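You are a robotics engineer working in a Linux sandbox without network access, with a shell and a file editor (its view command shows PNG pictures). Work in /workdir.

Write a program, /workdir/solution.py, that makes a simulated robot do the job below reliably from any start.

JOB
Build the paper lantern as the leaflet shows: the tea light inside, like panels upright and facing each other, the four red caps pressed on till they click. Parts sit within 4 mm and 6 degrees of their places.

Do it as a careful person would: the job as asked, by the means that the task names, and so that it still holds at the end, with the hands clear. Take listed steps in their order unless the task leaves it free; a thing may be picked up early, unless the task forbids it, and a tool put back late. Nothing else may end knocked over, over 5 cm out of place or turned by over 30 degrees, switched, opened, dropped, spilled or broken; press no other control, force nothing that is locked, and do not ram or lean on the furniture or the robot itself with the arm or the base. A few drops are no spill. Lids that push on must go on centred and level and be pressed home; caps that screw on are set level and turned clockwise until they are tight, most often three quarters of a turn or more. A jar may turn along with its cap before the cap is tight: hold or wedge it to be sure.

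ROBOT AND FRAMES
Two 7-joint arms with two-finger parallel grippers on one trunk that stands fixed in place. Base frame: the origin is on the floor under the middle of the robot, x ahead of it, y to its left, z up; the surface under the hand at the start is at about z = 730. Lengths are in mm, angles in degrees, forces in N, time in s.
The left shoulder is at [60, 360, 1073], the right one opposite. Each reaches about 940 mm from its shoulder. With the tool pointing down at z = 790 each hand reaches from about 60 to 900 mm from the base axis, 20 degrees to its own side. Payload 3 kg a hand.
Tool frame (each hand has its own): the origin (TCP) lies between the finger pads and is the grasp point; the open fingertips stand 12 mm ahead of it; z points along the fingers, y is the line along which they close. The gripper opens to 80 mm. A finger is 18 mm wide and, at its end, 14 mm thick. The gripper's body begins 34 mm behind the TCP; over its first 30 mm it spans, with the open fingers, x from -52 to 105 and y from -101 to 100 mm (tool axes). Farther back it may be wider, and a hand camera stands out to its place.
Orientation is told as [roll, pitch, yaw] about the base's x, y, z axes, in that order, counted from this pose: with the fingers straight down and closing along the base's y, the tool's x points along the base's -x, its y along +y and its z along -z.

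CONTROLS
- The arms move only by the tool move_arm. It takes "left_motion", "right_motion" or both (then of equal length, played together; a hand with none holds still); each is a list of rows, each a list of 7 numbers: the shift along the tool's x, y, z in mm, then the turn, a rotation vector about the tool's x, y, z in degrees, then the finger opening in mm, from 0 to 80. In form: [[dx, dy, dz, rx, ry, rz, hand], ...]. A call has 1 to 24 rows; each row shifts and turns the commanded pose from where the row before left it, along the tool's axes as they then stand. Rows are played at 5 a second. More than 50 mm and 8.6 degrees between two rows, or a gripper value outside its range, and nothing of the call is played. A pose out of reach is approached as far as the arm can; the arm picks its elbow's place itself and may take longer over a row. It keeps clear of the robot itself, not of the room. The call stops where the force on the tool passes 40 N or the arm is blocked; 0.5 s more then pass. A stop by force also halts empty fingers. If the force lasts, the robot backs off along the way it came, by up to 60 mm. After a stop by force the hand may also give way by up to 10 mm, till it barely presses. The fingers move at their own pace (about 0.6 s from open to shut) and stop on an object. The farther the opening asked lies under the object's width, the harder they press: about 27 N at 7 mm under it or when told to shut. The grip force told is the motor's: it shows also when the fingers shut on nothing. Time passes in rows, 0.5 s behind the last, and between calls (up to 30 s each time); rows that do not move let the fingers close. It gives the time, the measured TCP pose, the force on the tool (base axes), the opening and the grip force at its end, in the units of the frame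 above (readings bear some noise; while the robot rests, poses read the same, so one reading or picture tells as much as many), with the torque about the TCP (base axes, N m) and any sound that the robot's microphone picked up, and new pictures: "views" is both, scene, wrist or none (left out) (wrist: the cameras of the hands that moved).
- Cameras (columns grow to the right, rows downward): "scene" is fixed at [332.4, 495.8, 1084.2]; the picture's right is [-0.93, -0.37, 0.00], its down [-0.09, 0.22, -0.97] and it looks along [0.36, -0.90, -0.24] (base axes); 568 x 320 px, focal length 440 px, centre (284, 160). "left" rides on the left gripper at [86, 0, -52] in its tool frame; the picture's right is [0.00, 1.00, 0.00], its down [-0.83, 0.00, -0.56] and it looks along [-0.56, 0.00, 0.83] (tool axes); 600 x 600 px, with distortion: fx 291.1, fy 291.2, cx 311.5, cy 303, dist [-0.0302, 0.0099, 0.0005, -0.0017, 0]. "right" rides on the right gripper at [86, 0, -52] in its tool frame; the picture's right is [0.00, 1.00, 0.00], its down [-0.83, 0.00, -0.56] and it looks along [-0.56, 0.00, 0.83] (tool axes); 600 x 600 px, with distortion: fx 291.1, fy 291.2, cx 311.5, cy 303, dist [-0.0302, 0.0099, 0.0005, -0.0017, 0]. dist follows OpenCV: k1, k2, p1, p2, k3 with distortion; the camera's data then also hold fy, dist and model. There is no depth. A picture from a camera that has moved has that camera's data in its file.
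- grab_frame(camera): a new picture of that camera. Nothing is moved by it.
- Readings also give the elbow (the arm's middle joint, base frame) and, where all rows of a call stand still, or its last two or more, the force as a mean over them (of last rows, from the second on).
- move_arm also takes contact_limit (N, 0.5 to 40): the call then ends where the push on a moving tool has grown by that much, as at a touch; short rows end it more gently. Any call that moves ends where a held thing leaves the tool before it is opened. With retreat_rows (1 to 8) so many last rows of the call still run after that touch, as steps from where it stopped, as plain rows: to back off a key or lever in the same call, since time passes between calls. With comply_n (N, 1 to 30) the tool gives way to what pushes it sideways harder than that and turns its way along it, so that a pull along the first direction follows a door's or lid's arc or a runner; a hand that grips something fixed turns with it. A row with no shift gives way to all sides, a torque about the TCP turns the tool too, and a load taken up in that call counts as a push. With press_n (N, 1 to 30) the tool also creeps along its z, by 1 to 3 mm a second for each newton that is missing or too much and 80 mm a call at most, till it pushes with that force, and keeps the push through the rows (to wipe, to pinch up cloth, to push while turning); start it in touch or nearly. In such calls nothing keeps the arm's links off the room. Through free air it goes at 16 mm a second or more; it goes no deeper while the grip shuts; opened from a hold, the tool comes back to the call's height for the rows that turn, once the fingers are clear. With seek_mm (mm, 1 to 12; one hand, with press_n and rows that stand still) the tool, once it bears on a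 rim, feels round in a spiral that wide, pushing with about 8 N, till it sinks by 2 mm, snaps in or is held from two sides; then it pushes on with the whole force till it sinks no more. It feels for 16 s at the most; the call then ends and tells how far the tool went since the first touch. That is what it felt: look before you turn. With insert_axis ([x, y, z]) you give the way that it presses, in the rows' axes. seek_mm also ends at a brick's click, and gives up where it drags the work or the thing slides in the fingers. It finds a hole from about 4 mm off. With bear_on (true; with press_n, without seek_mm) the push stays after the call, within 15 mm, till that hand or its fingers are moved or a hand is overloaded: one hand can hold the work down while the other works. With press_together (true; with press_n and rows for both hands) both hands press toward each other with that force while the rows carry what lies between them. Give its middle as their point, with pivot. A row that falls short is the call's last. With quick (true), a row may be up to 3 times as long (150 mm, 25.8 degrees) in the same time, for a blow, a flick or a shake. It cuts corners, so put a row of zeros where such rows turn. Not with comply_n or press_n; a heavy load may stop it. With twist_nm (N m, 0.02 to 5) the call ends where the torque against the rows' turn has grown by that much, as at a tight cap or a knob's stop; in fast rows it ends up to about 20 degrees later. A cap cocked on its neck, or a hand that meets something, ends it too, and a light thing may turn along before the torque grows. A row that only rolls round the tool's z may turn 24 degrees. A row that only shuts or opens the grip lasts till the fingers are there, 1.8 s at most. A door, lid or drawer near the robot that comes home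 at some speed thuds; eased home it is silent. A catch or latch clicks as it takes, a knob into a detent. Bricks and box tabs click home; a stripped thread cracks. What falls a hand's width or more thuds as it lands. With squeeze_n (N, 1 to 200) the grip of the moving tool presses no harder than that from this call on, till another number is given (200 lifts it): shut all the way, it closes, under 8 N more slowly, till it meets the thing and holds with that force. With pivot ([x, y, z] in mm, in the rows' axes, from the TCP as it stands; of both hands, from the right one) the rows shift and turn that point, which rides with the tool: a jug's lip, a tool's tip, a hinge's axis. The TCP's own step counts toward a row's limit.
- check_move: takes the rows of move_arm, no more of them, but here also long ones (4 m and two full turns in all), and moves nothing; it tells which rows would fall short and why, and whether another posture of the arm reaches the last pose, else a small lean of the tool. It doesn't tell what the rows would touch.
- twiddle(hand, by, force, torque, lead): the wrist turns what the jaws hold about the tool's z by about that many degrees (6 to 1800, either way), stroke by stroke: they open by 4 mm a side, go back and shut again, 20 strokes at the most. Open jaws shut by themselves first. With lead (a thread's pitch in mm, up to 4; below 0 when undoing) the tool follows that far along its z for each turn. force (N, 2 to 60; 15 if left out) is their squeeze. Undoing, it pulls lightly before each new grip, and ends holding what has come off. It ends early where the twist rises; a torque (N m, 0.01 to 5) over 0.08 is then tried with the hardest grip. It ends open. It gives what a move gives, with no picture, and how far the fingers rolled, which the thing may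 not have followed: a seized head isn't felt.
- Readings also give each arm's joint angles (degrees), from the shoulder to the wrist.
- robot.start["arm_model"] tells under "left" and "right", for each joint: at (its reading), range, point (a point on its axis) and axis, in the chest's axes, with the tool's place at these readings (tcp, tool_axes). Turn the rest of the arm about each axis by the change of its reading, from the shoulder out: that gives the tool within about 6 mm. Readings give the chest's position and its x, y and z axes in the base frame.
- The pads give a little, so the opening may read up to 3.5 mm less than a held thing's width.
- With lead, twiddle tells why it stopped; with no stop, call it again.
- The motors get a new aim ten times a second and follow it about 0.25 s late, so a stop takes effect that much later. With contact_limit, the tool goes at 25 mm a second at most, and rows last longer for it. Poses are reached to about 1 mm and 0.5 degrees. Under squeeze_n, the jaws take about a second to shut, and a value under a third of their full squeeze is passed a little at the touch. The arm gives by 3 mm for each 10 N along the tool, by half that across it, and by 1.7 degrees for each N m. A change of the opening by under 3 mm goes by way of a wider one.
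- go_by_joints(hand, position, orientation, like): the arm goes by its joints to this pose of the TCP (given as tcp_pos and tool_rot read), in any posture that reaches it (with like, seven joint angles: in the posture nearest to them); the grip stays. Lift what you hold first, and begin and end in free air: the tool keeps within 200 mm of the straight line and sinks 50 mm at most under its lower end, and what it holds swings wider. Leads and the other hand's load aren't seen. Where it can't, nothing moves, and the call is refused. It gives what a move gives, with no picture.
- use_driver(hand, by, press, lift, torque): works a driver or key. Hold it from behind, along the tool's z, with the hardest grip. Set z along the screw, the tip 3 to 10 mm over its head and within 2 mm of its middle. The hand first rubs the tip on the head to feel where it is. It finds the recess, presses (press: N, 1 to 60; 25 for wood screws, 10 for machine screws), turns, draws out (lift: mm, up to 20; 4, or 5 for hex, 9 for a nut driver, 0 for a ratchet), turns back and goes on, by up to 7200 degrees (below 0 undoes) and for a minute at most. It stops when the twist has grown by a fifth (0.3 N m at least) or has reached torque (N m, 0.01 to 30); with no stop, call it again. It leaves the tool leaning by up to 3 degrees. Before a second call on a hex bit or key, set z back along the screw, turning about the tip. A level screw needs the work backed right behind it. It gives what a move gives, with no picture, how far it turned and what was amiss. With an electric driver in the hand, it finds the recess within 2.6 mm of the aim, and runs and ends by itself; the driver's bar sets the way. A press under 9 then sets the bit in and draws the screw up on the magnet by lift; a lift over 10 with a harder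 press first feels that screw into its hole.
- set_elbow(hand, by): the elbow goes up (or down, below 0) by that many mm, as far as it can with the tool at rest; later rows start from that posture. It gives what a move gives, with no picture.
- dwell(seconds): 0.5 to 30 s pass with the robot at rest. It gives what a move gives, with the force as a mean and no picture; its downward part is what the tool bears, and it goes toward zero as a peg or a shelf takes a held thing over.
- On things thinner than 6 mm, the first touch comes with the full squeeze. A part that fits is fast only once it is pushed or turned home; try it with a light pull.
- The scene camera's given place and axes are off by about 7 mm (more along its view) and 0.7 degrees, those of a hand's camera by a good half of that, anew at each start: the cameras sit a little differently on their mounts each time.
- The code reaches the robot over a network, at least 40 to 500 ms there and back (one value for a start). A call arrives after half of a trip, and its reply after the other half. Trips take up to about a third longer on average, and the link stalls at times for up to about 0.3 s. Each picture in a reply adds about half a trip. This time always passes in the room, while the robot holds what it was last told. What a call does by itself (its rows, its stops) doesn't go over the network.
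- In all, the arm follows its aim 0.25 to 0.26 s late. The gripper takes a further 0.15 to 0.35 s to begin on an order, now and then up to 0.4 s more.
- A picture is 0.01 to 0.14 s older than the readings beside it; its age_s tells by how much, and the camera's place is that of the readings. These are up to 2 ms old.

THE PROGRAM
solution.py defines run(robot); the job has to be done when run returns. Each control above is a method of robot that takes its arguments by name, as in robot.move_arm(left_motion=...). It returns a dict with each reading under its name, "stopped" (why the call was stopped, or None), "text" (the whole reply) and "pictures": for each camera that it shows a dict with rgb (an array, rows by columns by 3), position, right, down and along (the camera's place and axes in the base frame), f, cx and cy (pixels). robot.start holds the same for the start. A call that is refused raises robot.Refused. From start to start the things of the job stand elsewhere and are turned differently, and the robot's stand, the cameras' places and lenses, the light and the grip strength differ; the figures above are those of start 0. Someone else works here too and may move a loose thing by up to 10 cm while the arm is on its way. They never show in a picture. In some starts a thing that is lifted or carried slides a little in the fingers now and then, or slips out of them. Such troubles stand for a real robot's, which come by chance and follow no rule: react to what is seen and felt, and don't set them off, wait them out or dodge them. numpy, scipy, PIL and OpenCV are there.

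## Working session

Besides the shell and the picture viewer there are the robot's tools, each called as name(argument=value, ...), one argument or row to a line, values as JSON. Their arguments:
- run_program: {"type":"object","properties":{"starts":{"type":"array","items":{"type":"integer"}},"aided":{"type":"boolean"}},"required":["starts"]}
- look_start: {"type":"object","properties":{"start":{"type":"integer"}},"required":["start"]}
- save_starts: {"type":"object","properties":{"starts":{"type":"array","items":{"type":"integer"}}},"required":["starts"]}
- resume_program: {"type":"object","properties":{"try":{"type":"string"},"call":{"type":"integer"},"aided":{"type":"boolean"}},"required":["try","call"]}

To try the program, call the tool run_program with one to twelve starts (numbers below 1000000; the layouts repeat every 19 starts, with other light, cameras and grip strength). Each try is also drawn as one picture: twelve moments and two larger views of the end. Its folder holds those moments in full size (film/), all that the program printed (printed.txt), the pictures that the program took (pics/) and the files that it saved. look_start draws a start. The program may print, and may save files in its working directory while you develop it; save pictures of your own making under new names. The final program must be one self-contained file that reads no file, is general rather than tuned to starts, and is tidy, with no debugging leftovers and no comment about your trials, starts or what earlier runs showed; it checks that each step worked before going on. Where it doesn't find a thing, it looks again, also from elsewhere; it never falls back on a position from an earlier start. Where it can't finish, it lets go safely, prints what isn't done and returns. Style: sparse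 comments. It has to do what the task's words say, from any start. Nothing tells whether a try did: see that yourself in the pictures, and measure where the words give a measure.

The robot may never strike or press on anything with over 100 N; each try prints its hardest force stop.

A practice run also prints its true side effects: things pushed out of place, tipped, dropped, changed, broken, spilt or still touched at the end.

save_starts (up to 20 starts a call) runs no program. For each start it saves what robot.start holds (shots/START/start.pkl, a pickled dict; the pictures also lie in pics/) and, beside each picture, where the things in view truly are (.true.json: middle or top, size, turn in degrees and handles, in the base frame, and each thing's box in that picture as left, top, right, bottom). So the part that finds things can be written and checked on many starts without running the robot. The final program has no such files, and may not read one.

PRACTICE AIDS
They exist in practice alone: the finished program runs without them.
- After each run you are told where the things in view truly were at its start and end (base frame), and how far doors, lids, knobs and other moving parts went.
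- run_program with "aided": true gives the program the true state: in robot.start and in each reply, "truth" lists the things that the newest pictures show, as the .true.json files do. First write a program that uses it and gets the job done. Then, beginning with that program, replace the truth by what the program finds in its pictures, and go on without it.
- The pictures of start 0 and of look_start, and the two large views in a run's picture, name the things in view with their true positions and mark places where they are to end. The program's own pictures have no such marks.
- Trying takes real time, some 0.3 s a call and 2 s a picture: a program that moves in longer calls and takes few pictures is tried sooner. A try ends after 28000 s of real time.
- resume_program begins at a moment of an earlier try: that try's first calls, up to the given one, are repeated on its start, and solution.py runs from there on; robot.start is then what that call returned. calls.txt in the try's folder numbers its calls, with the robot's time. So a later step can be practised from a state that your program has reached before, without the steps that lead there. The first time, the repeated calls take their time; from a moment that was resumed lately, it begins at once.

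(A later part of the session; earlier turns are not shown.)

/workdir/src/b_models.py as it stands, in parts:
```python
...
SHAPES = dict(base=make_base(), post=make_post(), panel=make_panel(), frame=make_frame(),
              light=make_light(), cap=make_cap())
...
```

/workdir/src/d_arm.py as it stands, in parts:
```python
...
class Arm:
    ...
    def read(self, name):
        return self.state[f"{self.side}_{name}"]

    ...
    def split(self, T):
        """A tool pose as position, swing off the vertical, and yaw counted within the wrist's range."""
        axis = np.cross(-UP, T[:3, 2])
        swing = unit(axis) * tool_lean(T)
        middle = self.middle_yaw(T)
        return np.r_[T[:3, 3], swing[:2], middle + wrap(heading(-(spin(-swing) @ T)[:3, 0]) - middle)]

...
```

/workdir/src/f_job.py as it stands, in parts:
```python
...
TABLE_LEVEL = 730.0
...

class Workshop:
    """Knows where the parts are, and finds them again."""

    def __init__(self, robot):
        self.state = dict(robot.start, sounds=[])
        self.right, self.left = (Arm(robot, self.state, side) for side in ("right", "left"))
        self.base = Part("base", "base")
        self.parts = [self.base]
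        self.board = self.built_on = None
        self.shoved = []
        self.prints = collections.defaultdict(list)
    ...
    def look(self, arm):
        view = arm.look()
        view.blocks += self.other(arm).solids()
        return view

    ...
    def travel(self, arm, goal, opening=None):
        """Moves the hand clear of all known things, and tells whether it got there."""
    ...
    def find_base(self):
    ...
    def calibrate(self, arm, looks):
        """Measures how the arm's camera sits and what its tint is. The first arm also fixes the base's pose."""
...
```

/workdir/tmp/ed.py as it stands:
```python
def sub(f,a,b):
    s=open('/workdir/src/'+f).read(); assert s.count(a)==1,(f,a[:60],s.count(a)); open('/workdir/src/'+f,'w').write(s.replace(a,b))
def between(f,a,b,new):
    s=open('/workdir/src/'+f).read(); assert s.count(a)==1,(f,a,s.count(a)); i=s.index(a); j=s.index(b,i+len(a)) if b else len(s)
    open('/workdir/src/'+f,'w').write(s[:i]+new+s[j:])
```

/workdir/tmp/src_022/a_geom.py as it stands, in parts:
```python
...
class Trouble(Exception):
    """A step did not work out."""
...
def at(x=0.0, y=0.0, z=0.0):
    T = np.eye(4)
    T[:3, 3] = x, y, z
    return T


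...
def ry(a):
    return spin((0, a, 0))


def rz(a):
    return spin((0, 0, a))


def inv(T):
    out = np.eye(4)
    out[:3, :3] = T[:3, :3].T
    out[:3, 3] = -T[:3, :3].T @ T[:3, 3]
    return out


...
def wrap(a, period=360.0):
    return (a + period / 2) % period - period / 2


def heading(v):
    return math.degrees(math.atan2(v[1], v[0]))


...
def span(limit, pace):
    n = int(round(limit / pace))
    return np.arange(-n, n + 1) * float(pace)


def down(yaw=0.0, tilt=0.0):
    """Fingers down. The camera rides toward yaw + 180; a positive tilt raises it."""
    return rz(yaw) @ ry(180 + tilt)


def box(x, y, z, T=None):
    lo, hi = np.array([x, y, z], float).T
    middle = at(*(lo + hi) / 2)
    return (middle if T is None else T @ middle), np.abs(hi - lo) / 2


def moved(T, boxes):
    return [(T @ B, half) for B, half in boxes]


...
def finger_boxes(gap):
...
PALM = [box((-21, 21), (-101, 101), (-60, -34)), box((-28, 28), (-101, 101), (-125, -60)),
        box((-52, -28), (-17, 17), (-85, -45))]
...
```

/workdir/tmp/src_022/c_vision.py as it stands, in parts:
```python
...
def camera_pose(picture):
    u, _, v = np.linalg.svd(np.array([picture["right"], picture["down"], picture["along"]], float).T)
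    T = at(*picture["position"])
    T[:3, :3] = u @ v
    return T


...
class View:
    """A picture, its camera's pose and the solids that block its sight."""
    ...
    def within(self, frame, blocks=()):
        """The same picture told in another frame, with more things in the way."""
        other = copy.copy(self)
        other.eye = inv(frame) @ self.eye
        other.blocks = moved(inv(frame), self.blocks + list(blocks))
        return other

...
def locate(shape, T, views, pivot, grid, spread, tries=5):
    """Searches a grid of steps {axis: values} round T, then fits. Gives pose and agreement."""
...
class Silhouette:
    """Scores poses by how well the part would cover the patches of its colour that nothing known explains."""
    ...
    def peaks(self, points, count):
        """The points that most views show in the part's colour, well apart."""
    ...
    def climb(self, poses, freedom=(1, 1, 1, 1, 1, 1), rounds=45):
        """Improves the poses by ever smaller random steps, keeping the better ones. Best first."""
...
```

run_program(
  starts=[27,28,29,30,31,32,33,34,35,36,37,41],
)

```text
start 27: the program ran to its end; ended at 1027 s after 677 calls; force stops 0; side effects: none; picture: runs/028_start27/film.png
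truly, at the start (base frame, mm): battery tea light middle [746.0, -371.0, 757.0], turned -124.0 degrees; lantern post middle [647.0, -85.0, 813.0], turned -90.0 degrees; lantern post middle [699.0, -85.0, 813.0], turned -90.0 degrees; lantern post middle [751.0, -85.0, 813.0], turned -90.0 degrees; lantern post middle [803.0, -85.0, 813.0], turned -90.0 degrees; red blossom paper panel middle [631.0, 35.0, 793.0], turned -90.0 degrees; red blossom paper panel middle [747.0, 35.0, 793.0], turned -90.0 degrees; blue wave paper panel middle [689.0, 35.0, 793.0], turned -90.0 degrees; blue wave paper panel middle [805.0, 35.0, 793.0], turned -90.0 degrees; lantern top frame middle [725.0, -490.0, 755.0], turned -90.0 degrees; red lantern cap middle [848.0, -341.0, 748.0], turned 94.0 degrees; red lantern cap middle [867.0, -288.0, 748.0], turned 53.0 degrees; red lantern cap middle [576.0, -314.0, 748.0], turned 168.0 degrees; red lantern cap middle [605.0, -431.0, 748.0], turned 86.0 degrees; lantern base middle [755.0, -230.0, 755.0], turned -90.0 degrees
truly, at the end (base frame, mm): battery tea light middle [754.0, -230.0, 783.0], turned -107.0 degrees; lantern post middle [703.0, -178.0, 819.0], turned 0.0 degrees; lantern post middle [807.0, -178.0, 819.0], turned -90.0 degrees; lantern post middle [703.0, -282.0, 819.0], turned -91.0 degrees; lantern post middle [807.0, -282.0, 819.0], turned -90.0 degrees; red blossom paper panel middle [806.0, -230.0, 819.0], turned -90.0 degrees; red blossom paper panel middle [703.0, -230.0, 819.0], turned -90.0 degrees; blue wave paper panel middle [755.0, -282.0, 819.0], turned -180.0 degrees; blue wave paper panel middle [755.0, -178.0, 819.0], turned 180.0 degrees; lantern top frame middle [755.0, -230.0, 879.0], turned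 0.0 degrees; red lantern cap middle [703.0, -178.0, 893.0], turned 103.0 degrees; red lantern cap middle [807.0, -282.0, 893.0], turned 47.0 degrees; red lantern cap middle [702.0, -282.0, 893.0], turned 167.0 degrees; red lantern cap middle [807.0, -178.0, 893.0], turned 110.0 degrees
DROP wave panel 1 20
the wave panel slipped out of the fingers
DROP cap 2 12
the cap slipped out of the fingers
The lantern is built.

start 28: the program ran to its end; ended at 20 s after 16 calls; force stops 0; side effects: none; picture: runs/028_start28/film.png
truly, at the start (base frame, mm): battery tea light middle [517.0, 128.0, 757.0], turned 31.0 degrees; lantern post middle [597.0, -35.0, 813.0], turned -90.0 degrees; lantern post middle [649.0, -35.0, 813.0], turned -90.0 degrees; lantern post middle [701.0, -35.0, 813.0], turned -90.0 degrees; lantern post middle [753.0, -35.0, 813.0], turned -90.0 degrees; red blossom paper panel middle [581.0, 85.0, 793.0], turned -90.0 degrees; red blossom paper panel middle [697.0, 85.0, 793.0], turned -90.0 degrees; blue wave paper panel middle [639.0, 85.0, 793.0], turned -90.0 degrees; blue wave paper panel middle [755.0, 85.0, 793.0], turned -90.0 degrees; lantern top frame middle [675.0, -440.0, 755.0], turned -90.0 degrees; red lantern cap middle [556.0, -22.0, 748.0], turned -106.0 degrees; red lantern cap middle [477.0, -105.0, 739.0], turned 0.0 degrees; red lantern cap middle [507.0, -145.0, 748.0], turned -143.0 degrees; red lantern cap middle [574.0, -230.0, 748.0], turned 14.0 degrees; lantern base middle [705.0, -180.0, 755.0], turned -90.0 degrees
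truly, at the end (base frame, mm): battery tea light middle [517.0, 128.0, 757.0], turned 31.0 degrees; lantern post middle [597.0, -35.0, 813.0], turned -90.0 degrees; lantern post middle [649.0, -35.0, 813.0], turned -90.0 degrees; lantern post middle [701.0, -35.0, 813.0], turned -90.0 degrees; lantern post middle [753.0, -35.0, 813.0], turned -90.0 degrees; red blossom paper panel middle [581.0, 85.0, 793.0], turned -90.0 degrees; red blossom paper panel middle [697.0, 85.0, 793.0], turned -90.0 degrees; blue wave paper panel middle [639.0, 85.0, 793.0], turned -90.0 degrees; blue wave paper panel middle [755.0, 85.0, 793.0], turned -90.0 degrees; lantern top frame middle [675.0, -440.0, 755.0], turned -90.0 degrees; red lantern cap middle [556.0, -22.0, 748.0], turned -106.0 degrees; red lantern cap middle [477.0, -105.0, 739.0], turned 0.0 degrees; red lantern cap middle [507.0, -145.0, 748.0], turned -143.0 degrees; red lantern cap middle [574.0, -230.0, 748.0], turned 14.0 degrees
Giving up: the base was not found
Not done: everything

start 29: the program ran to its end; ended at 1182 s after 618 calls; force stops 1, the hardest at 44 N; side effects: none; picture: runs/028_start29/film.png
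truly, at the start (base frame, mm): battery tea light middle [492.0, -13.0, 753.0], turned -41.0 degrees; lantern post middle [597.0, -35.0, 813.0], turned -90.0 degrees; lantern post middle [649.0, -35.0, 813.0], turned -90.0 degrees; lantern post middle [701.0, -35.0, 813.0], turned -90.0 degrees; lantern post middle [753.0, -35.0, 813.0], turned -90.0 degrees; red blossom paper panel middle [581.0, 85.0, 793.0], turned -90.0 degrees; red blossom paper panel middle [697.0, 85.0, 793.0], turned -90.0 degrees; blue wave paper panel middle [639.0, 85.0, 793.0], turned -90.0 degrees; blue wave paper panel middle [755.0, 85.0, 793.0], turned -90.0 degrees; lantern top frame middle [675.0, -440.0, 755.0], turned -90.0 degrees; red lantern cap middle [761.0, -291.0, 748.0], turned 157.0 degrees; red lantern cap middle [469.0, -125.0, 739.0], turned 47.0 degrees; red lantern cap middle [536.0, -163.0, 748.0], turned -40.0 degrees; red lantern cap middle [584.0, -357.0, 748.0], turned -60.0 degrees; lantern base middle [705.0, -180.0, 755.0], turned -90.0 degrees; lantern board middle [772.0, -180.0, 744.0], turned -90.0 degrees
truly, at the end (base frame, mm): lantern post middle [653.0, -127.0, 819.0], turned 0.0 degrees; lantern post middle [757.0, -127.0, 819.0], turned -90.0 degrees; lantern post middle [653.0, -231.0, 819.0], turned -90.0 degrees; lantern post middle [757.0, -231.0, 819.0], turned -90.0 degrees; red blossom paper panel middle [758.0, -179.0, 819.0], turned -90.0 degrees; red blossom paper panel middle [653.0, -179.0, 819.0], turned -90.0 degrees; blue wave paper panel middle [640.0, 85.0, 793.0], turned -90.0 degrees; blue wave paper panel middle [808.0, 232.0, 732.0], turned 2.0 degrees; lantern top frame middle [675.0, -440.0, 755.0], turned -90.0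 degrees; red lantern cap middle [761.0, -291.0, 748.0], turned 157.0 degrees; red lantern cap middle [469.0, -125.0, 739.0], turned 47.0 degrees; red lantern cap middle [536.0, -163.0, 748.0], turned -40.0 degrees; red lantern cap middle [584.0, -357.0, 748.0], turned -60.0 degrees
the tea light is not where it was
DROP tea light 10 11
DROP wave panel 7 23
the wave panel slipped out of the fingers
the wave panel could not be pried up
the wave panel could not be pried up
the wave panel could not be pried up
the wave panel could not be pried up
the wave panel could not be pried up
the wave panel could not be pried up
Giving up: the wave panel could not be pried up
Not done: the wave panels, the top frame, the caps

start 30: the program ran to its end; ended at 18 s after 16 calls; force stops 0; side effects: none; picture: runs/028_start30/film.png
truly, at the start (base frame, mm): battery tea light middle [560.0, -235.0, 757.0], turned 31.0 degrees; lantern post middle [597.0, -35.0, 813.0], turned -90.0 degrees; lantern post middle [649.0, -35.0, 813.0], turned -90.0 degrees; lantern post middle [701.0, -35.0, 813.0], turned -90.0 degrees; lantern post middle [753.0, -35.0, 813.0], turned -90.0 degrees; red blossom paper panel middle [581.0, 85.0, 793.0], turned -90.0 degrees; red blossom paper panel middle [697.0, 85.0, 793.0], turned -90.0 degrees; blue wave paper panel middle [639.0, 85.0, 793.0], turned -90.0 degrees; blue wave paper panel middle [755.0, 85.0, 793.0], turned -90.0 degrees; lantern top frame middle [675.0, -440.0, 755.0], turned -90.0 degrees; red lantern cap middle [596.0, -164.0, 748.0], turned -32.0 degrees; red lantern cap middle [584.0, -480.0, 748.0], turned 26.0 degrees; red lantern cap middle [538.0, -375.0, 748.0], turned -145.0 degrees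; red lantern cap middle [768.0, -360.0, 748.0], turned -125.0 degrees; lantern base middle [705.0, -180.0, 755.0], turned -90.0 degrees; lantern board middle [772.0, -180.0, 744.0], turned -90.0 degrees
truly, at the end (base frame, mm): battery tea light middle [560.0, -235.0, 757.0], turned 31.0 degrees; lantern post middle [597.0, -35.0, 813.0], turned -90.0 degrees; lantern post middle [649.0, -35.0, 813.0], turned -90.0 degrees; lantern post middle [701.0, -35.0, 813.0], turned -90.0 degrees; lantern post middle [753.0, -35.0, 813.0], turned -90.0 degrees; red blossom paper panel middle [581.0, 85.0, 793.0], turned -90.0 degrees; red blossom paper panel middle [697.0, 85.0, 793.0], turned -90.0 degrees; blue wave paper panel middle [639.0, 85.0, 793.0], turned -90.0 degrees; blue wave paper panel middle [755.0, 85.0, 793.0], turned -90.0 degrees; lantern top frame middle [675.0, -440.0, 755.0], turned -90.0 degrees; red lantern cap middle [596.0, -164.0, 748.0], turned -32.0 degrees; red lantern cap middle [584.0, -480.0, 748.0], turned 26.0 degrees; red lantern cap middle [538.0, -375.0, 748.0], turned -145.0 degrees; red lantern cap middle [768.0, -360.0, 748.0], turned -125.0 degrees
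Giving up: the base was not found
Not done: everything

start 31: the program ran to its end; ended at 1273 s after 603 calls; force stops 0; side effects: none; picture: runs/028_start31/film.png
truly, at the start (base frame, mm): battery tea light middle [537.0, -39.0, 752.0], turned -2.0 degrees; lantern post middle [646.0, -85.0, 813.0], turned -90.0 degrees; lantern post middle [698.0, -85.0, 813.0], turned -90.0 degrees; lantern post middle [750.0, -85.0, 813.0], turned -90.0 degrees; lantern post middle [802.0, -85.0, 813.0], turned -90.0 degrees; red blossom paper panel middle [631.0, 35.0, 793.0], turned -90.0 degrees; red blossom paper panel middle [747.0, 35.0, 793.0], turned -90.0 degrees; blue wave paper panel middle [689.0, 35.0, 793.0], turned -90.0 degrees; blue wave paper panel middle [805.0, 35.0, 793.0], turned -90.0 degrees; lantern top frame middle [725.0, -490.0, 755.0], turned -90.0 degrees; red lantern cap middle [619.0, -419.0, 748.0], turned 175.0 degrees; red lantern cap middle [583.0, -392.0, 748.0], turned 33.0 degrees; red lantern cap middle [850.0, -353.0, 748.0], turned -46.0 degrees; red lantern cap middle [815.0, -530.0, 748.0], turned 102.0 degrees; lantern base middle [754.0, -230.0, 755.0], turned -90.0 degrees; lantern board middle [822.0, -230.0, 744.0], turned -90.0 degrees
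truly, at the end (base frame, mm): battery tea light middle [664.0, -321.0, 757.0], turned 180.0 degrees; lantern post middle [647.0, -85.0, 813.0], turned -90.0 degrees; lantern post middle [699.0, -85.0, 813.0], turned -90.0 degrees; lantern post middle [751.0, -85.0, 813.0], turned -90.0 degrees; lantern post middle [803.0, -85.0, 813.0], turned -90.0 degrees; red blossom paper panel middle [631.0, 35.0, 793.0], turned -90.0 degrees; red blossom paper panel middle [747.0, 35.0, 793.0], turned -90.0 degrees; blue wave paper panel middle [689.0, 35.0, 793.0], turned -90.0 degrees; blue wave paper panel middle [805.0, 35.0, 793.0], turned -90.0 degrees; lantern top frame middle [725.0, -490.0, 755.0], turned -90.0 degrees; red lantern cap middle [619.0, -419.0, 748.0], turned 175.0 degrees; red lantern cap middle [583.0, -392.0, 748.0], turned 33.0 degrees; red lantern cap middle [610.0, -310.0, 748.0], turned -44.0 degrees; red lantern cap middle [815.0, -530.0, 748.0], turned 102.0 degrees
the tea light is not where it was
DROP tea light 11 13
the tea light slipped out of the fingers
the tea light was not found
the tea light was not found
the tea light was not found
the tea light was not found
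the tea light was not found
the tea light was not found
Giving up: the tea light was not found
Not done: the tea light, the posts, the blossom panels, the wave panels, the top frame, the caps

start 32: the program ran to its end; ended at 752 s after 544 calls; force stops 0; side effects: none; picture: runs/028_start32/film.png
truly, at the start (base frame, mm): battery tea light middle [513.0, 114.0, 757.0], turned -114.0 degrees; lantern post middle [596.0, -35.0, 813.0], turned -90.0 degrees; lantern post middle [648.0, -35.0, 813.0], turned -90.0 degrees; lantern post middle [700.0, -35.0, 813.0], turned -90.0 degrees; lantern post middle [752.0, -35.0, 813.0], turned -90.0 degrees; red blossom paper panel middle [581.0, 85.0, 793.0], turned -90.0 degrees; red blossom paper panel middle [697.0, 85.0, 793.0], turned -90.0 degrees; blue wave paper panel middle [639.0, 85.0, 793.0], turned -90.0 degrees; blue wave paper panel middle [755.0, 85.0, 793.0], turned -90.0 degrees; lantern top frame middle [675.0, -440.0, 755.0], turned -90.0 degrees; red lantern cap middle [519.0, -184.0, 748.0], turned 44.0 degrees; red lantern cap middle [445.0, -197.0, 739.0], turned 168.0 degrees; red lantern cap middle [638.0, -283.0, 748.0], turned 120.0 degrees; red lantern cap middle [514.0, -269.0, 748.0], turned 152.0 degrees; lantern base middle [704.0, -180.0, 755.0], turned -90.0 degrees; lantern board middle [772.0, -180.0, 744.0], turned -90.0 degrees
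truly, at the end (base frame, mm): lantern post middle [652.0, -128.0, 819.0], turned 0.0 degrees; lantern post middle [757.0, -128.0, 819.0], turned -91.0 degrees; lantern post middle [652.0, -232.0, 819.0], turned -90.0 degrees; lantern post middle [757.0, -232.0, 819.0], turned -91.0 degrees; red blossom paper panel middle [757.0, -180.0, 819.0], turned -90.0 degrees; red blossom paper panel middle [652.0, -180.0, 819.0], turned -90.0 degrees; blue wave paper panel middle [704.0, -232.0, 819.0], turned 180.0 degrees; blue wave paper panel middle [704.0, -128.0, 819.0], turned 0.0 degrees; lantern top frame middle [705.0, -180.0, 879.0], turned 0.0 degrees; red lantern cap middle [757.0, -128.0, 893.0], turned 37.0 degrees; red lantern cap middle [652.0, -128.0, 893.0], turned 176.0 degrees; red lantern cap middle [652.0, -232.0, 893.0], turned 56.0 degrees; red lantern cap middle [757.0, -232.0, 893.0], turned 148.0 degrees
DROP top frame 5 20
the top frame slipped out of the fingers
DROP cap 8 15
the cap slipped out of the fingers
The lantern is built.

start 33: the program ran to its end; ended at 16 s after 16 calls; force stops 0; side effects: none; picture: runs/028_start33/film.png
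truly, at the start (base frame, mm): battery tea light middle [411.0, -31.0, 748.0], turned -77.0 degrees; lantern post middle [597.0, -35.0, 813.0], turned -90.0 degrees; lantern post middle [649.0, -35.0, 813.0], turned -90.0 degrees; lantern post middle [701.0, -35.0, 813.0], turned -90.0 degrees; lantern post middle [753.0, -35.0, 813.0], turned -90.0 degrees; red blossom paper panel middle [581.0, 85.0, 793.0], turned -90.0 degrees; red blossom paper panel middle [697.0, 85.0, 793.0], turned -90.0 degrees; blue wave paper panel middle [639.0, 85.0, 793.0], turned -90.0 degrees; blue wave paper panel middle [755.0, 85.0, 793.0], turned -90.0 degrees; lantern top frame middle [675.0, -440.0, 755.0], turned -90.0 degrees; red lantern cap middle [715.0, -346.0, 748.0], turned 156.0 degrees; red lantern cap middle [519.0, -126.0, 748.0], turned -81.0 degrees; red lantern cap middle [552.0, -96.0, 748.0], turned 172.0 degrees; red lantern cap middle [590.0, -118.0, 748.0], turned 17.0 degrees; lantern base middle [705.0, -180.0, 755.0], turned -90.0 degrees; lantern board middle [772.0, -180.0, 744.0], turned -90.0 degrees
truly, at the end (base frame, mm): battery tea light middle [411.0, -31.0, 748.0], turned -77.0 degrees; lantern post middle [597.0, -35.0, 813.0], turned -90.0 degrees; lantern post middle [649.0, -35.0, 813.0], turned -90.0 degrees; lantern post middle [701.0, -35.0, 813.0], turned -90.0 degrees; lantern post middle [753.0, -35.0, 813.0], turned -90.0 degrees; red blossom paper panel middle [581.0, 85.0, 793.0], turned -90.0 degrees; red blossom paper panel middle [697.0, 85.0, 793.0], turned -90.0 degrees; blue wave paper panel middle [639.0, 85.0, 793.0], turned -90.0 degrees; blue wave paper panel middle [755.0, 85.0, 793.0], turned -90.0 degrees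; lantern top frame middle [675.0, -440.0, 755.0], turned -90.0 degrees; red lantern cap middle [715.0, -346.0, 748.0], turned 156.0 degrees; red lantern cap middle [519.0, -126.0, 748.0], turned -81.0 degrees; red lantern cap middle [552.0, -96.0, 748.0], turned 172.0 degrees; red lantern cap middle [590.0, -118.0, 748.0], turned 17.0 degrees
Giving up: the base was not found
Not done: everything

start 34: the program ran to its end; ended at 21 s after 16 calls; force stops 0; side effects: none; picture: runs/028_start34/film.png
truly, at the start (base frame, mm): battery tea light middle [687.0, -324.0, 757.0], turned 60.0 degrees; lantern post middle [597.0, -35.0, 813.0], turned -90.0 degrees; lantern post middle [649.0, -35.0, 813.0], turned -90.0 degrees; lantern post middle [701.0, -35.0, 813.0], turned -90.0 degrees; lantern post middle [753.0, -35.0, 813.0], turned -90.0 degrees; red blossom paper panel middle [581.0, 85.0, 793.0], turned -90.0 degrees; red blossom paper panel middle [697.0, 85.0, 793.0], turned -90.0 degrees; blue wave paper panel middle [639.0, 85.0, 793.0], turned -90.0 degrees; blue wave paper panel middle [755.0, 85.0, 793.0], turned -90.0 degrees; lantern top frame middle [675.0, -440.0, 755.0], turned -90.0 degrees; red lantern cap middle [596.0, -265.0, 748.0], turned -179.0 degrees; red lantern cap middle [788.0, -441.0, 748.0], turned 10.0 degrees; red lantern cap middle [815.0, -126.0, 748.0], turned 23.0 degrees; red lantern cap middle [582.0, -109.0, 748.0], turned -177.0 degrees; lantern base middle [705.0, -180.0, 755.0], turned -90.0 degrees
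truly, at the end (base frame, mm): battery tea light middle [687.0, -324.0, 757.0], turned 60.0 degrees; lantern post middle [597.0, -35.0, 813.0], turned -90.0 degrees; lantern post middle [649.0, -35.0, 813.0], turned -90.0 degrees; lantern post middle [701.0, -35.0, 813.0], turned -90.0 degrees; lantern post middle [753.0, -35.0, 813.0], turned -90.0 degrees; red blossom paper panel middle [581.0, 85.0, 793.0], turned -90.0 degrees; red blossom paper panel middle [697.0, 85.0, 793.0], turned -90.0 degrees; blue wave paper panel middle [639.0, 85.0, 793.0], turned -90.0 degrees; blue wave paper panel middle [755.0, 85.0, 793.0], turned -90.0 degrees; lantern top frame middle [675.0, -440.0, 755.0], turned -90.0 degrees; red lantern cap middle [596.0, -265.0, 748.0], turned -179.0 degrees; red lantern cap middle [788.0, -441.0, 748.0], turned 10.0 degrees; red lantern cap middle [815.0, -126.0, 748.0], turned 23.0 degrees; red lantern cap middle [582.0, -109.0, 748.0], turned -177.0 degrees
Giving up: the base was not found
Not done: everything

start 35: the program ran to its end; ended at 24 s after 16 calls; force stops 0; side effects: none; picture: runs/028_start35/film.png
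truly, at the start (base frame, mm): battery tea light middle [520.0, -352.0, 757.0], turned -7.0 degrees; lantern post middle [597.0, -135.0, 813.0], turned -90.0 degrees; lantern post middle [649.0, -135.0, 813.0], turned -90.0 degrees; lantern post middle [701.0, -135.0, 813.0], turned -90.0 degrees; lantern post middle [753.0, -135.0, 813.0], turned -90.0 degrees; red blossom paper panel middle [581.0, -15.0, 793.0], turned -90.0 degrees; red blossom paper panel middle [697.0, -15.0, 793.0], turned -90.0 degrees; blue wave paper panel middle [639.0, -15.0, 793.0], turned -90.0 degrees; blue wave paper panel middle [755.0, -15.0, 793.0], turned -90.0 degrees; lantern top frame middle [675.0, -540.0, 755.0], turned -90.0 degrees; red lantern cap middle [577.0, -532.0, 748.0], turned -90.0 degrees; red lantern cap middle [518.0, -437.0, 748.0], turned 136.0 degrees; red lantern cap middle [673.0, -183.0, 748.0], turned 154.0 degrees; red lantern cap middle [751.0, -449.0, 748.0], turned -46.0 degrees; lantern base middle [705.0, -280.0, 755.0], turned -90.0 degrees
truly, at the end (base frame, mm): battery tea light middle [520.0, -352.0, 757.0], turned -7.0 degrees; lantern post middle [597.0, -135.0, 813.0], turned -90.0 degrees; lantern post middle [649.0, -135.0, 813.0], turned -90.0 degrees; lantern post middle [701.0, -135.0, 813.0], turned -90.0 degrees; lantern post middle [753.0, -135.0, 813.0], turned -90.0 degrees; red blossom paper panel middle [581.0, -15.0, 793.0], turned -90.0 degrees; red blossom paper panel middle [697.0, -15.0, 793.0], turned -90.0 degrees; blue wave paper panel middle [639.0, -15.0, 793.0], turned -90.0 degrees; blue wave paper panel middle [755.0, -15.0, 793.0], turned -90.0 degrees; lantern top frame middle [675.0, -540.0, 755.0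], turned -90.0 degrees; red lantern cap middle [577.0, -532.0, 748.0], turned -90.0 degrees; red lantern cap middle [518.0, -437.0, 748.0], turned 136.0 degrees; red lantern cap middle [673.0, -183.0, 748.0], turned 154.0 degrees; red lantern cap middle [751.0, -449.0, 748.0], turned -46.0 degrees
Giving up: the base was not found
Not done: everything

start 36: the program ran to its end; ended at 931 s after 382 calls; force stops 0; side effects: none; picture: runs/028_start36/film.png
truly, at the start (base frame, mm): battery tea light middle [790.0, -379.0, 757.0], turned -106.0 degrees; lantern post middle [597.0, -35.0, 813.0], turned -90.0 degrees; lantern post middle [649.0, -35.0, 813.0], turned -90.0 degrees; lantern post middle [701.0, -35.0, 813.0], turned -90.0 degrees; lantern post middle [753.0, -35.0, 813.0], turned -90.0 degrees; red blossom paper panel middle [581.0, 85.0, 793.0], turned -90.0 degrees; red blossom paper panel middle [697.0, 85.0, 793.0], turned -90.0 degrees; blue wave paper panel middle [639.0, 85.0, 793.0], turned -90.0 degrees; blue wave paper panel middle [755.0, 85.0, 793.0], turned -90.0 degrees; lantern top frame middle [675.0, -440.0, 755.0], turned -90.0 degrees; red lantern cap middle [796.0, -68.0, 748.0], turned -33.0 degrees; red lantern cap middle [569.0, -87.0, 748.0], turned 48.0 degrees; red lantern cap middle [491.0, -153.0, 739.0], turned -92.0 degrees; red lantern cap middle [445.0, -222.0, 739.0], turned -134.0 degrees; lantern base middle [705.0, -180.0, 755.0], turned -90.0 degrees
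truly, at the end (base frame, mm): battery tea light middle [704.0, -180.0, 783.0], turned -95.0 degrees; lantern post middle [756.0, -128.0, 819.0], turned -90.0 degrees; lantern post middle [653.0, -232.0, 819.0], turned -90.0 degrees; lantern post middle [757.0, -232.0, 819.0], turned -89.0 degrees; lantern post middle [652.0, -147.0, 775.0], turned -96.0 degrees; red blossom paper panel middle [581.0, 85.0, 793.0], turned -90.0 degrees; red blossom paper panel middle [697.0, 85.0, 793.0], turned -90.0 degrees; blue wave paper panel middle [639.0, 85.0, 793.0], turned -90.0 degrees; blue wave paper panel middle [755.0, 85.0, 793.0], turned -90.0 degrees; lantern top frame middle [675.0, -440.0, 755.0], turned -90.0 degrees; red lantern cap middle [560.0, -221.0, 748.0], turned -26.0 degrees; red lantern cap middle [569.0, -87.0, 748.0], turned 48.0 degrees; red lantern cap middle [491.0, -153.0, 739.0], turned -92.0 degrees; red lantern cap middle [445.0, -222.0, 739.0], turned -134.0 degrees
DROP tea light 8 12
the tea light slipped out of the fingers
DROP post 16 17
the post slipped out of the fingers
the post cannot be gripped where it is
the post cannot be gripped where it is
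the post cannot be gripped where it is
the post cannot be gripped where it is
the post cannot be gripped where it is
the post cannot be gripped where it is
Giving up: the post cannot be gripped where it is
Not done: the posts, the blossom panels, the wave panels, the top frame, the caps

start 37: the program ran to its end; ended at 1102 s after 701 calls; force stops 0; side effects: none; picture: runs/028_start37/film.png
truly, at the start (base frame, mm): battery tea light middle [515.0, -187.0, 748.0], turned -17.0 degrees; lantern post middle [647.0, -35.0, 813.0], turned -90.0 degrees; lantern post middle [699.0, -35.0, 813.0], turned -90.0 degrees; lantern post middle [751.0, -35.0, 813.0], turned -90.0 degrees; lantern post middle [803.0, -35.0, 813.0], turned -90.0 degrees; red blossom paper panel middle [631.0, 85.0, 793.0], turned -90.0 degrees; red blossom paper panel middle [747.0, 85.0, 793.0], turned -90.0 degrees; blue wave paper panel middle [689.0, 85.0, 793.0], turned -90.0 degrees; blue wave paper panel middle [805.0, 85.0, 793.0], turned -90.0 degrees; lantern top frame middle [725.0, -440.0, 755.0], turned -90.0 degrees; red lantern cap middle [655.0, -289.0, 748.0], turned 45.0 degrees; red lantern cap middle [809.0, -73.0, 748.0], turned -10.0 degrees; red lantern cap middle [585.0, -309.0, 748.0], turned 22.0 degrees; red lantern cap middle [668.0, -80.0, 748.0], turned -109.0 degrees; lantern base middle [755.0, -180.0, 755.0], turned -90.0 degrees
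truly, at the end (base frame, mm): battery tea light middle [754.0, -180.0, 783.0], turned -21.0 degrees; lantern post middle [807.0, -127.0, 819.0], turned -90.0 degrees; lantern post middle [703.0, -127.0, 819.0], turned 0.0 degrees; lantern post middle [807.0, -232.0, 819.0], turned -90.0 degrees; lantern post middle [703.0, -231.0, 819.0], turned 90.0 degrees; red blossom paper panel middle [703.0, -179.0, 819.0], turned -90.0 degrees; red blossom paper panel middle [807.0, -179.0, 819.0], turned -90.0 degrees; blue wave paper panel middle [755.0, -231.0, 819.0], turned 180.0 degrees; blue wave paper panel middle [754.0, -127.0, 819.0], turned 180.0 degrees; lantern top frame middle [755.0, -180.0, 879.0], turned 0.0 degrees; red lantern cap middle [807.0, -127.0, 893.0], turned 44.0 degrees; red lantern cap middle [702.0, -127.0, 893.0], turned -96.0 degrees; red lantern cap middle [807.0, -232.0, 893.0], turned 20.0 degrees; red lantern cap middle [703.0, -231.0, 893.0], turned -176.0 degrees
DROP tea light 4 12
the tea light slipped out of the fingers
DROP post 7 13
the post slipped out of the fingers
the wave panel is not where it was put
the cap is not where it was
The lantern is built.

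start 41: the program ran to its end; ended at 1160 s after 685 calls; force stops 0; side effects: none; picture: runs/028_start41/film.png
truly, at the start (base frame, mm): battery tea light middle [593.0, -40.0, 757.0], turned -176.0 degrees; lantern post middle [647.0, -35.0, 813.0], turned -90.0 degrees; lantern post middle [699.0, -35.0, 813.0], turned -90.0 degrees; lantern post middle [751.0, -35.0, 813.0], turned -90.0 degrees; lantern post middle [803.0, -35.0, 813.0], turned -90.0 degrees; red blossom paper panel middle [631.0, 85.0, 793.0], turned -90.0 degrees; red blossom paper panel middle [747.0, 85.0, 793.0], turned -90.0 degrees; blue wave paper panel middle [689.0, 85.0, 793.0], turned -90.0 degrees; blue wave paper panel middle [805.0, 85.0, 793.0], turned -90.0 degrees; lantern top frame middle [725.0, -440.0, 755.0], turned -90.0 degrees; red lantern cap middle [570.0, 4.0, 748.0], turned -85.0 degrees; red lantern cap middle [761.0, -317.0, 748.0], turned 37.0 degrees; red lantern cap middle [827.0, -81.0, 748.0], turned 34.0 degrees; red lantern cap middle [856.0, -294.0, 748.0], turned 125.0 degrees; lantern base middle [755.0, -180.0, 755.0], turned -90.0 degrees; lantern board middle [822.0, -180.0, 744.0], turned -90.0 degrees
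truly, at the end (base frame, mm): battery tea light middle [754.0, -180.0, 783.0], turned -155.0 degrees; lantern post middle [806.0, -128.0, 819.0], turned -89.0 degrees; lantern post middle [702.0, -127.0, 819.0], turned 1.0 degrees; lantern post middle [807.0, -232.0, 819.0], turned -90.0 degrees; lantern post middle [702.0, -232.0, 819.0], turned 90.0 degrees; red blossom paper panel middle [703.0, -179.0, 819.0], turned -90.0 degrees; red blossom paper panel middle [806.0, -180.0, 819.0], turned -90.0 degrees; blue wave paper panel middle [754.0, -231.0, 819.0], turned -180.0 degrees; blue wave paper panel middle [754.0, -128.0, 819.0], turned 180.0 degrees; lantern top frame middle [755.0, -179.0, 879.0], turned 0.0 degrees; red lantern cap middle [702.0, -127.0, 893.0], turned -106.0 degrees; red lantern cap middle [702.0, -232.0, 893.0], turned -17.0 degrees; red lantern cap middle [807.0, -232.0, 893.0], turned -45.0 degrees; red lantern cap middle [806.0, -128.0, 893.0], turned -20.0 degrees
the cap is not where it was
DROP tea light 2 17
the tea light slipped out of the fingers
DROP cap 12 16
the cap slipped out of the fingers
The lantern is built.
```

```bash
cd /workdir; for s in 27 28 29 30 31 32 33 34 35 36 37 41; do echo $s $(grep " base [0-9]" runs/028_start$s/log.txt | awk '{print $1":"$4}' | tr '\n' ' ') $(tail -1 runs/028_start$s/log.txt); done; grep -n "def find_base" -A32 tmp/src_008/f_job.py
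```

```text
27 8:0.92 677 1027s end; cpu 66.25
28 16 20s end; cpu 0.22
29 5:0.16 11:0.00 11:0.97 618 1182s end; cpu 126.30
30 5:0.57 14:0.47 16 18s end; cpu 0.50
31 8:0.96 603 1273s end; cpu 329.62
32 11:0.95 544 752s end; cpu 61.13
33 14:0.39 16 16s end; cpu 0.30
34 16 21s end; cpu 0.19
35 16 24s end; cpu 0.20
36 11:0.97 382 931s end; cpu 469.30
37 8:0.95 701 1102s end; cpu 99.11
41 8:0.94 685 1160s end; cpu 88.18
93:    def find_base(self):
94-        arm, shape = self.right, self.base.shape
95-        for ahead, aside in ((500, 130), (480, -80), (430, 330), (380, 130)):
96-            if not self.travel(arm, at(*arm.shoulder + (ahead, aside, 10)) @ down(0, 12), 80):
97-                continue
98-            view = self.look(arm)
99-            found = spots(shape, np.eye(4), range(-40, 50, 10), [view], lambda g: np.full(len(g), TABLE_LEVEL + 32),
100-                          ((350, 1050), (-750, 450)))
101-            grid = {0: span(9, 1.5), 1: span(9, 1.5), 5: span(7, 1.75)}
102-            fits = [locate(shape, T, [view], T, grid, (5, 5, 8, 0, 0, 3), 3) for T in itertools.islice(found, 4)]
103-            pose, quality = max(fits, key=lambda f: f[1], default=(None, 0))
104-            note("base", quality)  #D
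105-            if quality > 0.75:
106-                self.board = self.base.pose = pose
107-                self.base.lost = False
108-                return view
109-        raise Trouble("the base was not found")
110-
111-    def calibrate(self, arm, looks):
112-        """Measures how the arm's camera sits and what its tint is. The first arm also fixes the base's pose."""
113-        views, before = [], self.base.pose
114-        for yaw, tilt, *place in looks:
115-            T = arm.facing(before[:3, 3], yaw + heading(before[:3, 0]), tilt, *place)
116-            if arm.reaches(T) and room(T, self.obstacles(arm), 80) >= 20 and self.travel(arm, T, 80):
117-                views.append(self.look(arm))
118-        if len(views) < 2:
119-            raise Trouble(f"the {arm.side} camera could not get a look at the base")
120-        clear = self.among(views, self.base)
121-        arm.offset, pose, qualities = calibrate(clear, before, arm is self.left)
122-        note("calibrated", arm.side, six(arm.offset), six(pose), qualities)  #D
123-        if np.median(qualities) < 0.75:
124-            raise Trouble(f"the {arm.side} camera's pictures do not agree on the base")
125-        if arm is self.right:
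```

```bash
cd /workdir; python3 - <<'E'
import sys; sys.path.insert(0,'tmp')
from ed import *
between('f_job.py',"    def find_base(self):","    def calibrate(self",'''    def find_base(self):
        arm = self.right
        for ahead, aside in ((500, 130), (480, -80), (430, 330), (380, 130)):
            if self.travel(arm, at(*arm.shoulder + (ahead, aside, 10)) @ down(0, 12), 80):
                view = self.look(arm)
                self.board = self.base.pose = base_in(view)
                if self.board is not None:
                    self.base.lost = False
                    return view
        raise Trouble("the base was not found")

''')
sub('f_job.py',"\n\nclass Workshop:",'''

def base_in(view):
    """The base's pose from one picture alone, or None."""
    shape = SHAPES["base"]
    silhouette = Silhouette(shape, [view.within(np.eye(4), [box((0, 3000), (-3000, 3000), (0, TABLE_LEVEL))])], [])
    points = np.mgrid[350:1050:8, -750:450:8, TABLE_LEVEL + 35:TABLE_LEVEL + 36].reshape(3, -1).T
    poses = np.array([at(*point) @ rz(yaw) for point in points[silhouette.worth(points) > 0.7][::7] for yaw in (-30, 0, 30)])
    for T in silhouette.apart(poses, 4):
        T = silhouette.climb(np.array([T @ rz(yaw) for yaw in span(40, 2)]), (1, 1, 0, 0, 0, 1))[0][0]
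        T = T @ rz(wrap(heading(T[:3, 0]), 90) - heading(T[:3, 0]))
        pose, quality = locate(shape, T, [view], T, {0: span(9, 1.5), 1: span(9, 1.5), 5: span(7, 1.75)}, (5, 5, 8, 0, 0, 3), 3)
        note("base", quality)  #D
        if quality > 0.75:
            return pose
    return None


class Workshop:''')
sub('f_job.py','''    poses = np.array([at(*point) @ rz(yaw) for point in points[silhouette.worth(points) > 0.7][::7] for yaw in (-30, 0, 30)])
    for T in silhouette.apart(poses, 4):
        T = silhouette.climb(np.array([T @ rz(yaw) for yaw in span(40, 2)]), (1, 1, 0, 0, 0, 1))[0][0]
''','''    for peak in silhouette.peaks(points, 12):
        T = silhouette.climb(np.array([at(*peak) @ rz(yaw) for yaw in span(40, 2)]), (1, 1, 0, 0, 0, 1))[0][0]
''')
E
cat > tmp/t17.py <<'E'
exec(open('/workdir/tmp/dev.py').read())
L=[]
def note(*a): L.append(round(a[1],2))
for d in sorted(glob.glob('/workdir/runs/00[6789]_*')+glob.glob('/workdir/runs/028_*')):
    R=load_replies(d); g=[x for x in R if x[0]=='grab_frame']
    fs=sorted((f for f in glob.glob(f'{d}/pics/*.png') if '/000_' not in f),key=lambda f:int(f.split('/')[-1].split('_')[0]))
    p=dict(g[0][2]['pictures']['right']); p['rgb']=cv2.imread(fs[len(fs)-len(g)])[:,:,::-1]
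    tool=camera_pose(p)@inv(at(86.9,0,-52.1)@ry(-34.2)@rz(90))
    v=View(p,np.eye(4),np.zeros(2),moved(tool,PALM+finger_boxes(80.)))
    L.clear(); t=time.time(); T=base_in(v)
    print(d[-11:],L,None if T is None else np.r_[T[:3,3],heading(T[:3,0])].round(),end=' | ')
E
python3 tmp/t17.py
```

```text
/006_start1 [np.float64(0.31), np.float64(0.66), np.float64(0.99)] [ 705. -174.  760.    0.] | /006_start7 [np.float64(0.98)] [ 714. -276.  761.   -0.] | /007_start0 [np.float64(0.5), np.float64(0.28), np.float64(0.95)] [ 748. -277.  766.   -0.] | /007_start1 [np.float64(0.49), np.float64(0.66), np.float64(0.98)] [ 705. -174.  760.    0.] | /007_start3 [np.float64(0.55), np.float64(0.52), np.float64(0.93)] [ 751. -175.  768.    0.] | /007_start7 [np.float64(0.96)] [ 713. -276.  760.   -0.] | 008_start10 [np.float64(0.52), np.float64(0.64), np.float64(0.98)] [ 706. -183.  755.    0.] | 008_start11 [np.float64(0.46), np.float64(0.45), np.float64(0.97)] [ 710. -180.  762.    0.] | 008_start12 [np.float64(0.38), np.float64(0.59), np.float64(0.97)] [ 756. -230.  767.    0.] | 008_start13 [np.float64(0.46), np.float64(0.6), np.float64(0.93)] [ 703. -177.  755.    0.] | 008_start14 [np.float64(0.98)] [ 701. -179.  772.   -0.] | 008_start15 [np.float64(0.31), np.float64(0.6), np.float64(0.97)] [ 710. -182.  755.    0.] | /008_start2 [np.float64(0.45), np.float64(0.58), np.float64(0.96)] [ 706. -184.  761.   -0.] | /008_start4 [np.float64(0.97)] [ 704. -280.  771.    0.] | /008_start5 [np.float64(0.43), np.float64(0.5), np.float64(0.96)] [ 761. -232.  769.    0.] | /008_start6 [np.float64(0.52), np.float64(0.61), np.float64(0.98)] [ 705. -180.  761.    0.] | /008_start8 [np.float64(0.6), np.float64(0.48), np.float64(0.96)] [ 750. -232.  759.   -0.] | /008_start9 [np.float64(0.32),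 np.float64(0.67), np.float64(0.98)] [ 704. -180.  758.   -0.] | /009_start1 [np.float64(0.49), np.float64(0.62), np.float64(0.97)] [ 705. -174.  760.    0.] | 009_start16 [np.float64(0.98)] [ 709. -283.  759.   -0.] | 009_start17 [np.float64(0.23), np.float64(0.44), np.float64(0.95)] [ 702. -183.  762.    0.] | 009_start18 [np.float64(0.35), np.float64(0.49), np.float64(0.97)] [ 750. -180.  761.   -0.] | 009_start19 [np.float64(0.96)] [ 757. -280.  766.   -0.] | 009_start20 [np.float64(0.6), np.float64(0.64), np.float64(0.98)] [ 708. -174.  762.    0.] | 009_start21 [np.float64(0.46), np.float64(0.58), np.float64(0.98)] [ 705. -181.  768.    0.] | 009_start22 [np.float64(0.38), np.float64(0.57), np.float64(0.98)] [ 754. -179.  760.   -0.] | 009_start23 [np.float64(0.54), np.float64(0.54), np.float64(0.98)] [ 699. -284.  760.   -0.] | 009_start24 [np.float64(0.61), np.float64(0.53), np.float64(0.97)] [ 754. -232.  763.   -0.] | 009_start25 [np.float64(0.35), np.float64(0.65), np.float64(0.98)] [ 707. -176.  754.   -0.] | 009_start26 [np.float64(0.98)] [ 706. -283.  764.   -0.] | 028_start27 [np.float64(0.91)] [ 752. -232.  760.    0.] | 028_start28 [np.float64(0.29), np.float64(0.53), np.float64(0.98)] [ 706. -180.  761.    0.] | 028_start29 [np.float64(0.47), np.float64(0.63), np.float64(0.92)] [ 706. -182.  764.   -0.] | 028_start30 [np.float64(0.98)] [ 709. -176.  763.   -0.] | 028_start31 [np.float64(0.63), np.float64(0.52), np.float64(0.97)] [ 757. -227.  757.   -0.] | 028_start32 [np.float64(0.33), np.float64(0.6), np.float64(0.96)] [ 704. -187.  763.    0.] | 028_start33 [np.float64(0.45), np.float64(0.57), np.float64(0.92)] [ 704. -174.  763.   -0.] | 028_start34 [np.float64(0.48), np.float64(0.51), np.float64(0.96)] [ 704. -180.  761.   -0.] | 028_start35 [np.float64(0.3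), np.float64(0.6), np.float64(0.97)] [ 701. -278.  771.    0.] | 028_start36 [np.float64(0.52), np.float64(0.63), np.float64(0.97)] [ 714. -181.  758.    0.] | 028_start37 [np.float64(0.6), np.float64(0.54), np.float64(0.96)] [ 757. -182.  769.    0.] | 028_start41 [np.float64(0.55), np.float64(0.39), np.float64(0.94)] [ 750. -184.  766.    0.] | 
```

```bash
cd /workdir; python3 - <<'E'
import sys; sys.path.insert(0,'tmp')
from ed import *
sub('f_job.py','''    for peak in silhouette.peaks(points, 12):
''','''    best, needed = None, 0.8
    for peak in silhouette.peaks(points, 16):
''')
sub('f_job.py','''        if quality > 0.75:
            return pose
    return None
''','''        if quality > needed:
            best, needed = pose, quality
    return best
''')
E
awk '/DROP wave/{f=1} f' runs/028_start29/log.txt | grep -v -e "s cover" -e "s top" | cut -c1-170 | head -70
```

```text
341 491s DROP wave panel 7 23
342 497s   reply: heard: thud
342 497s TROUBLE the wave panel slipped out of the fingers
354 517s search wave panel (702.2 -125.5 949.4) (-0.0 -0.0 1.0) 0.20 [[0.20 1] [0.19 179]]
369 537s search wave panel (835.4 191.2 739.4) (-0.2 1.0 -0.1) 0.63 [[0.63 98] [0.62 82] [0.61 97] [0.61 83] [0.57 102]]
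369 537s search wave panel (807.0 146.4 791.1) (-0.7 0.1 0.7) 0.39 [[0.39 43] [0.37 152] [0.37 114] [0.37 100] [0.37 80]]
369 537s search wave panel (799.7 72.1 887.0) (0.4 0.2 -0.9) 0.31 [[0.31 153] [0.31 27] [0.28 130] [0.28 50] [0.27 71]]
369 537s search wave panel (702.9 129.4 857.1) (-0.4 -0.2 0.9) 0.23 [[0.23 155] [0.23 100] [0.23 100] [0.23 80] [0.23 80]]
378 567s search wave panel (838.9 193.4 729.8) (-0.1 1.0 -0.1) 0.74 [[0.74 98] [0.73 82] [0.70 95] [0.70 85] [0.67 95]]
384 592s SHOVE wave panel left 195.01 4 0 (892.0 207.7 744.6 7.8 -29.0 -165.0) True
392 602s   reply: stopped in row 5 (left hand): the force on the tool changed by as much as was asked; the commanded pose now lies on the row's line, as far along as the 
392 602s pushed 0.49 (32.4 -0.3 20.4 0.3 0.1 -0.2)
406 624s search wave panel (827.9 187.3 735.2) (0.2 -1.0 0.1) 0.65 [[0.65 95] [0.65 85] [0.62 97] [0.62 83] [0.61 98]]
412 643s SHOVE wave panel left 150.01 14 52 (880.7 156.8 753.6 -15.0 -26.0 -30.0) True
418 659s pushed 0.79 (0.2 0.4 -0.8 0.1 -0.1 -0.1)
433 688s search wave panel (784.0 229.4 714.7) (-0.3 0.0 -1.0) 0.39 [[0.39 163] [0.39 17] [0.37 140] [0.37 137] [0.37 43]]
448 710s search wave panel (809.0 227.9 736.6) (0.0 -1.0 0.0) 0.70 [[0.70 92] [0.70 91] [0.70 91] [0.70 89] [0.70 89]]
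448 710s search wave panel (782.9 186.0 778.5) (0.6 -0.1 -0.8) 0.42 [[0.42 143] [0.42 37] [0.38 166] [0.38 14] [0.37 138]]
448 710s search wave panel (766.3 110.5 875.6) (0.2 -1.0 0.2) 0.29 [[0.29 111] [0.29 101] [0.29 79] [0.29 69] [0.27 164]]
448 710s search wave panel (752.7 153.5 827.2) (1.0 0.1 -0.1) 0.33 [[0.33 94] [0.33 85] [0.28 157] [0.27 23] [0.26 44]]
457 741s search wave panel (809.1 231.2 731.1) (-0.0 1.0 0.0) 0.64 [[0.64 89] [0.63 90] [0.63 90] [0.63 90] [0.63 90]]
463 758s PRY left 1 411.27 94.00
479 829s pry (-90.6 0.3 3.1) [-1.10 -0.90 -0.40]
480 832s TROUBLE the wave panel could not be pried up
491 850s search wave panel (801.1 232.9 730.7) (-0.0 1.0 -0.0) 0.64 [[0.64 91] [0.64 91] [0.64 89] [0.64 89] [0.63 91]]
496 866s PRY left 1 412.92 94.00
517 941s pry (-90.8 -1.1 3.4) [0.10 -0.40 -0.10]
518 943s TROUBLE the wave panel could not be pried up
529 961s search wave panel (810.6 233.9 727.1) (0.1 -1.0 -0.0) 0.76 [[0.76 92] [0.75 88] [0.61 91] [0.60 92] [0.60 89]]
534 977s PRY left 1 413.97 109.00
539 986s TROUBLE the wave panel could not be pried up
550 1001s search wave panel (811.1 231.6 731.2) (-0.0 1.0 -0.0) 0.67 [[0.67 90] [0.67 90] [0.66 90] [0.66 90] [0.66 90]]
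556 1018s PRY left 1 411.69 94.00
562 1028s TROUBLE the wave panel could not be pried up
573 1046s search wave panel (801.3 233.0 730.5) (0.0 -1.0 0.0) 0.70 [[0.70 91] [0.70 91] [0.70 89] [0.70 89] [0.64 90]]
578 1061s PRY left 1 413.07 94.00
595 1132s pry (-88.8 0.2 1.8) [7.90 1.00 8.10]
596 1134s pry (-87.8 0.6 18.9) [0.00 0.00 -0.60]
597 1137s TROUBLE the wave panel could not be pried up
608 1156s search wave panel (809.6 231.4 731.4) (-0.0 1.0 0.0) 0.62 [[0.62 90] [0.62 90] [0.62 90] [0.62 90] [0.60 93]]
614 1172s PRY left 1 411.47 94.00
615 1174s   reply: stopped in row 7 (left hand): the force on the tool changed by as much as was asked; the commanded pose now lies on the row's line, as far along as the
616 1177s TROUBLE the wave panel could not be pried up
618 1182s end; cpu 126.30
```

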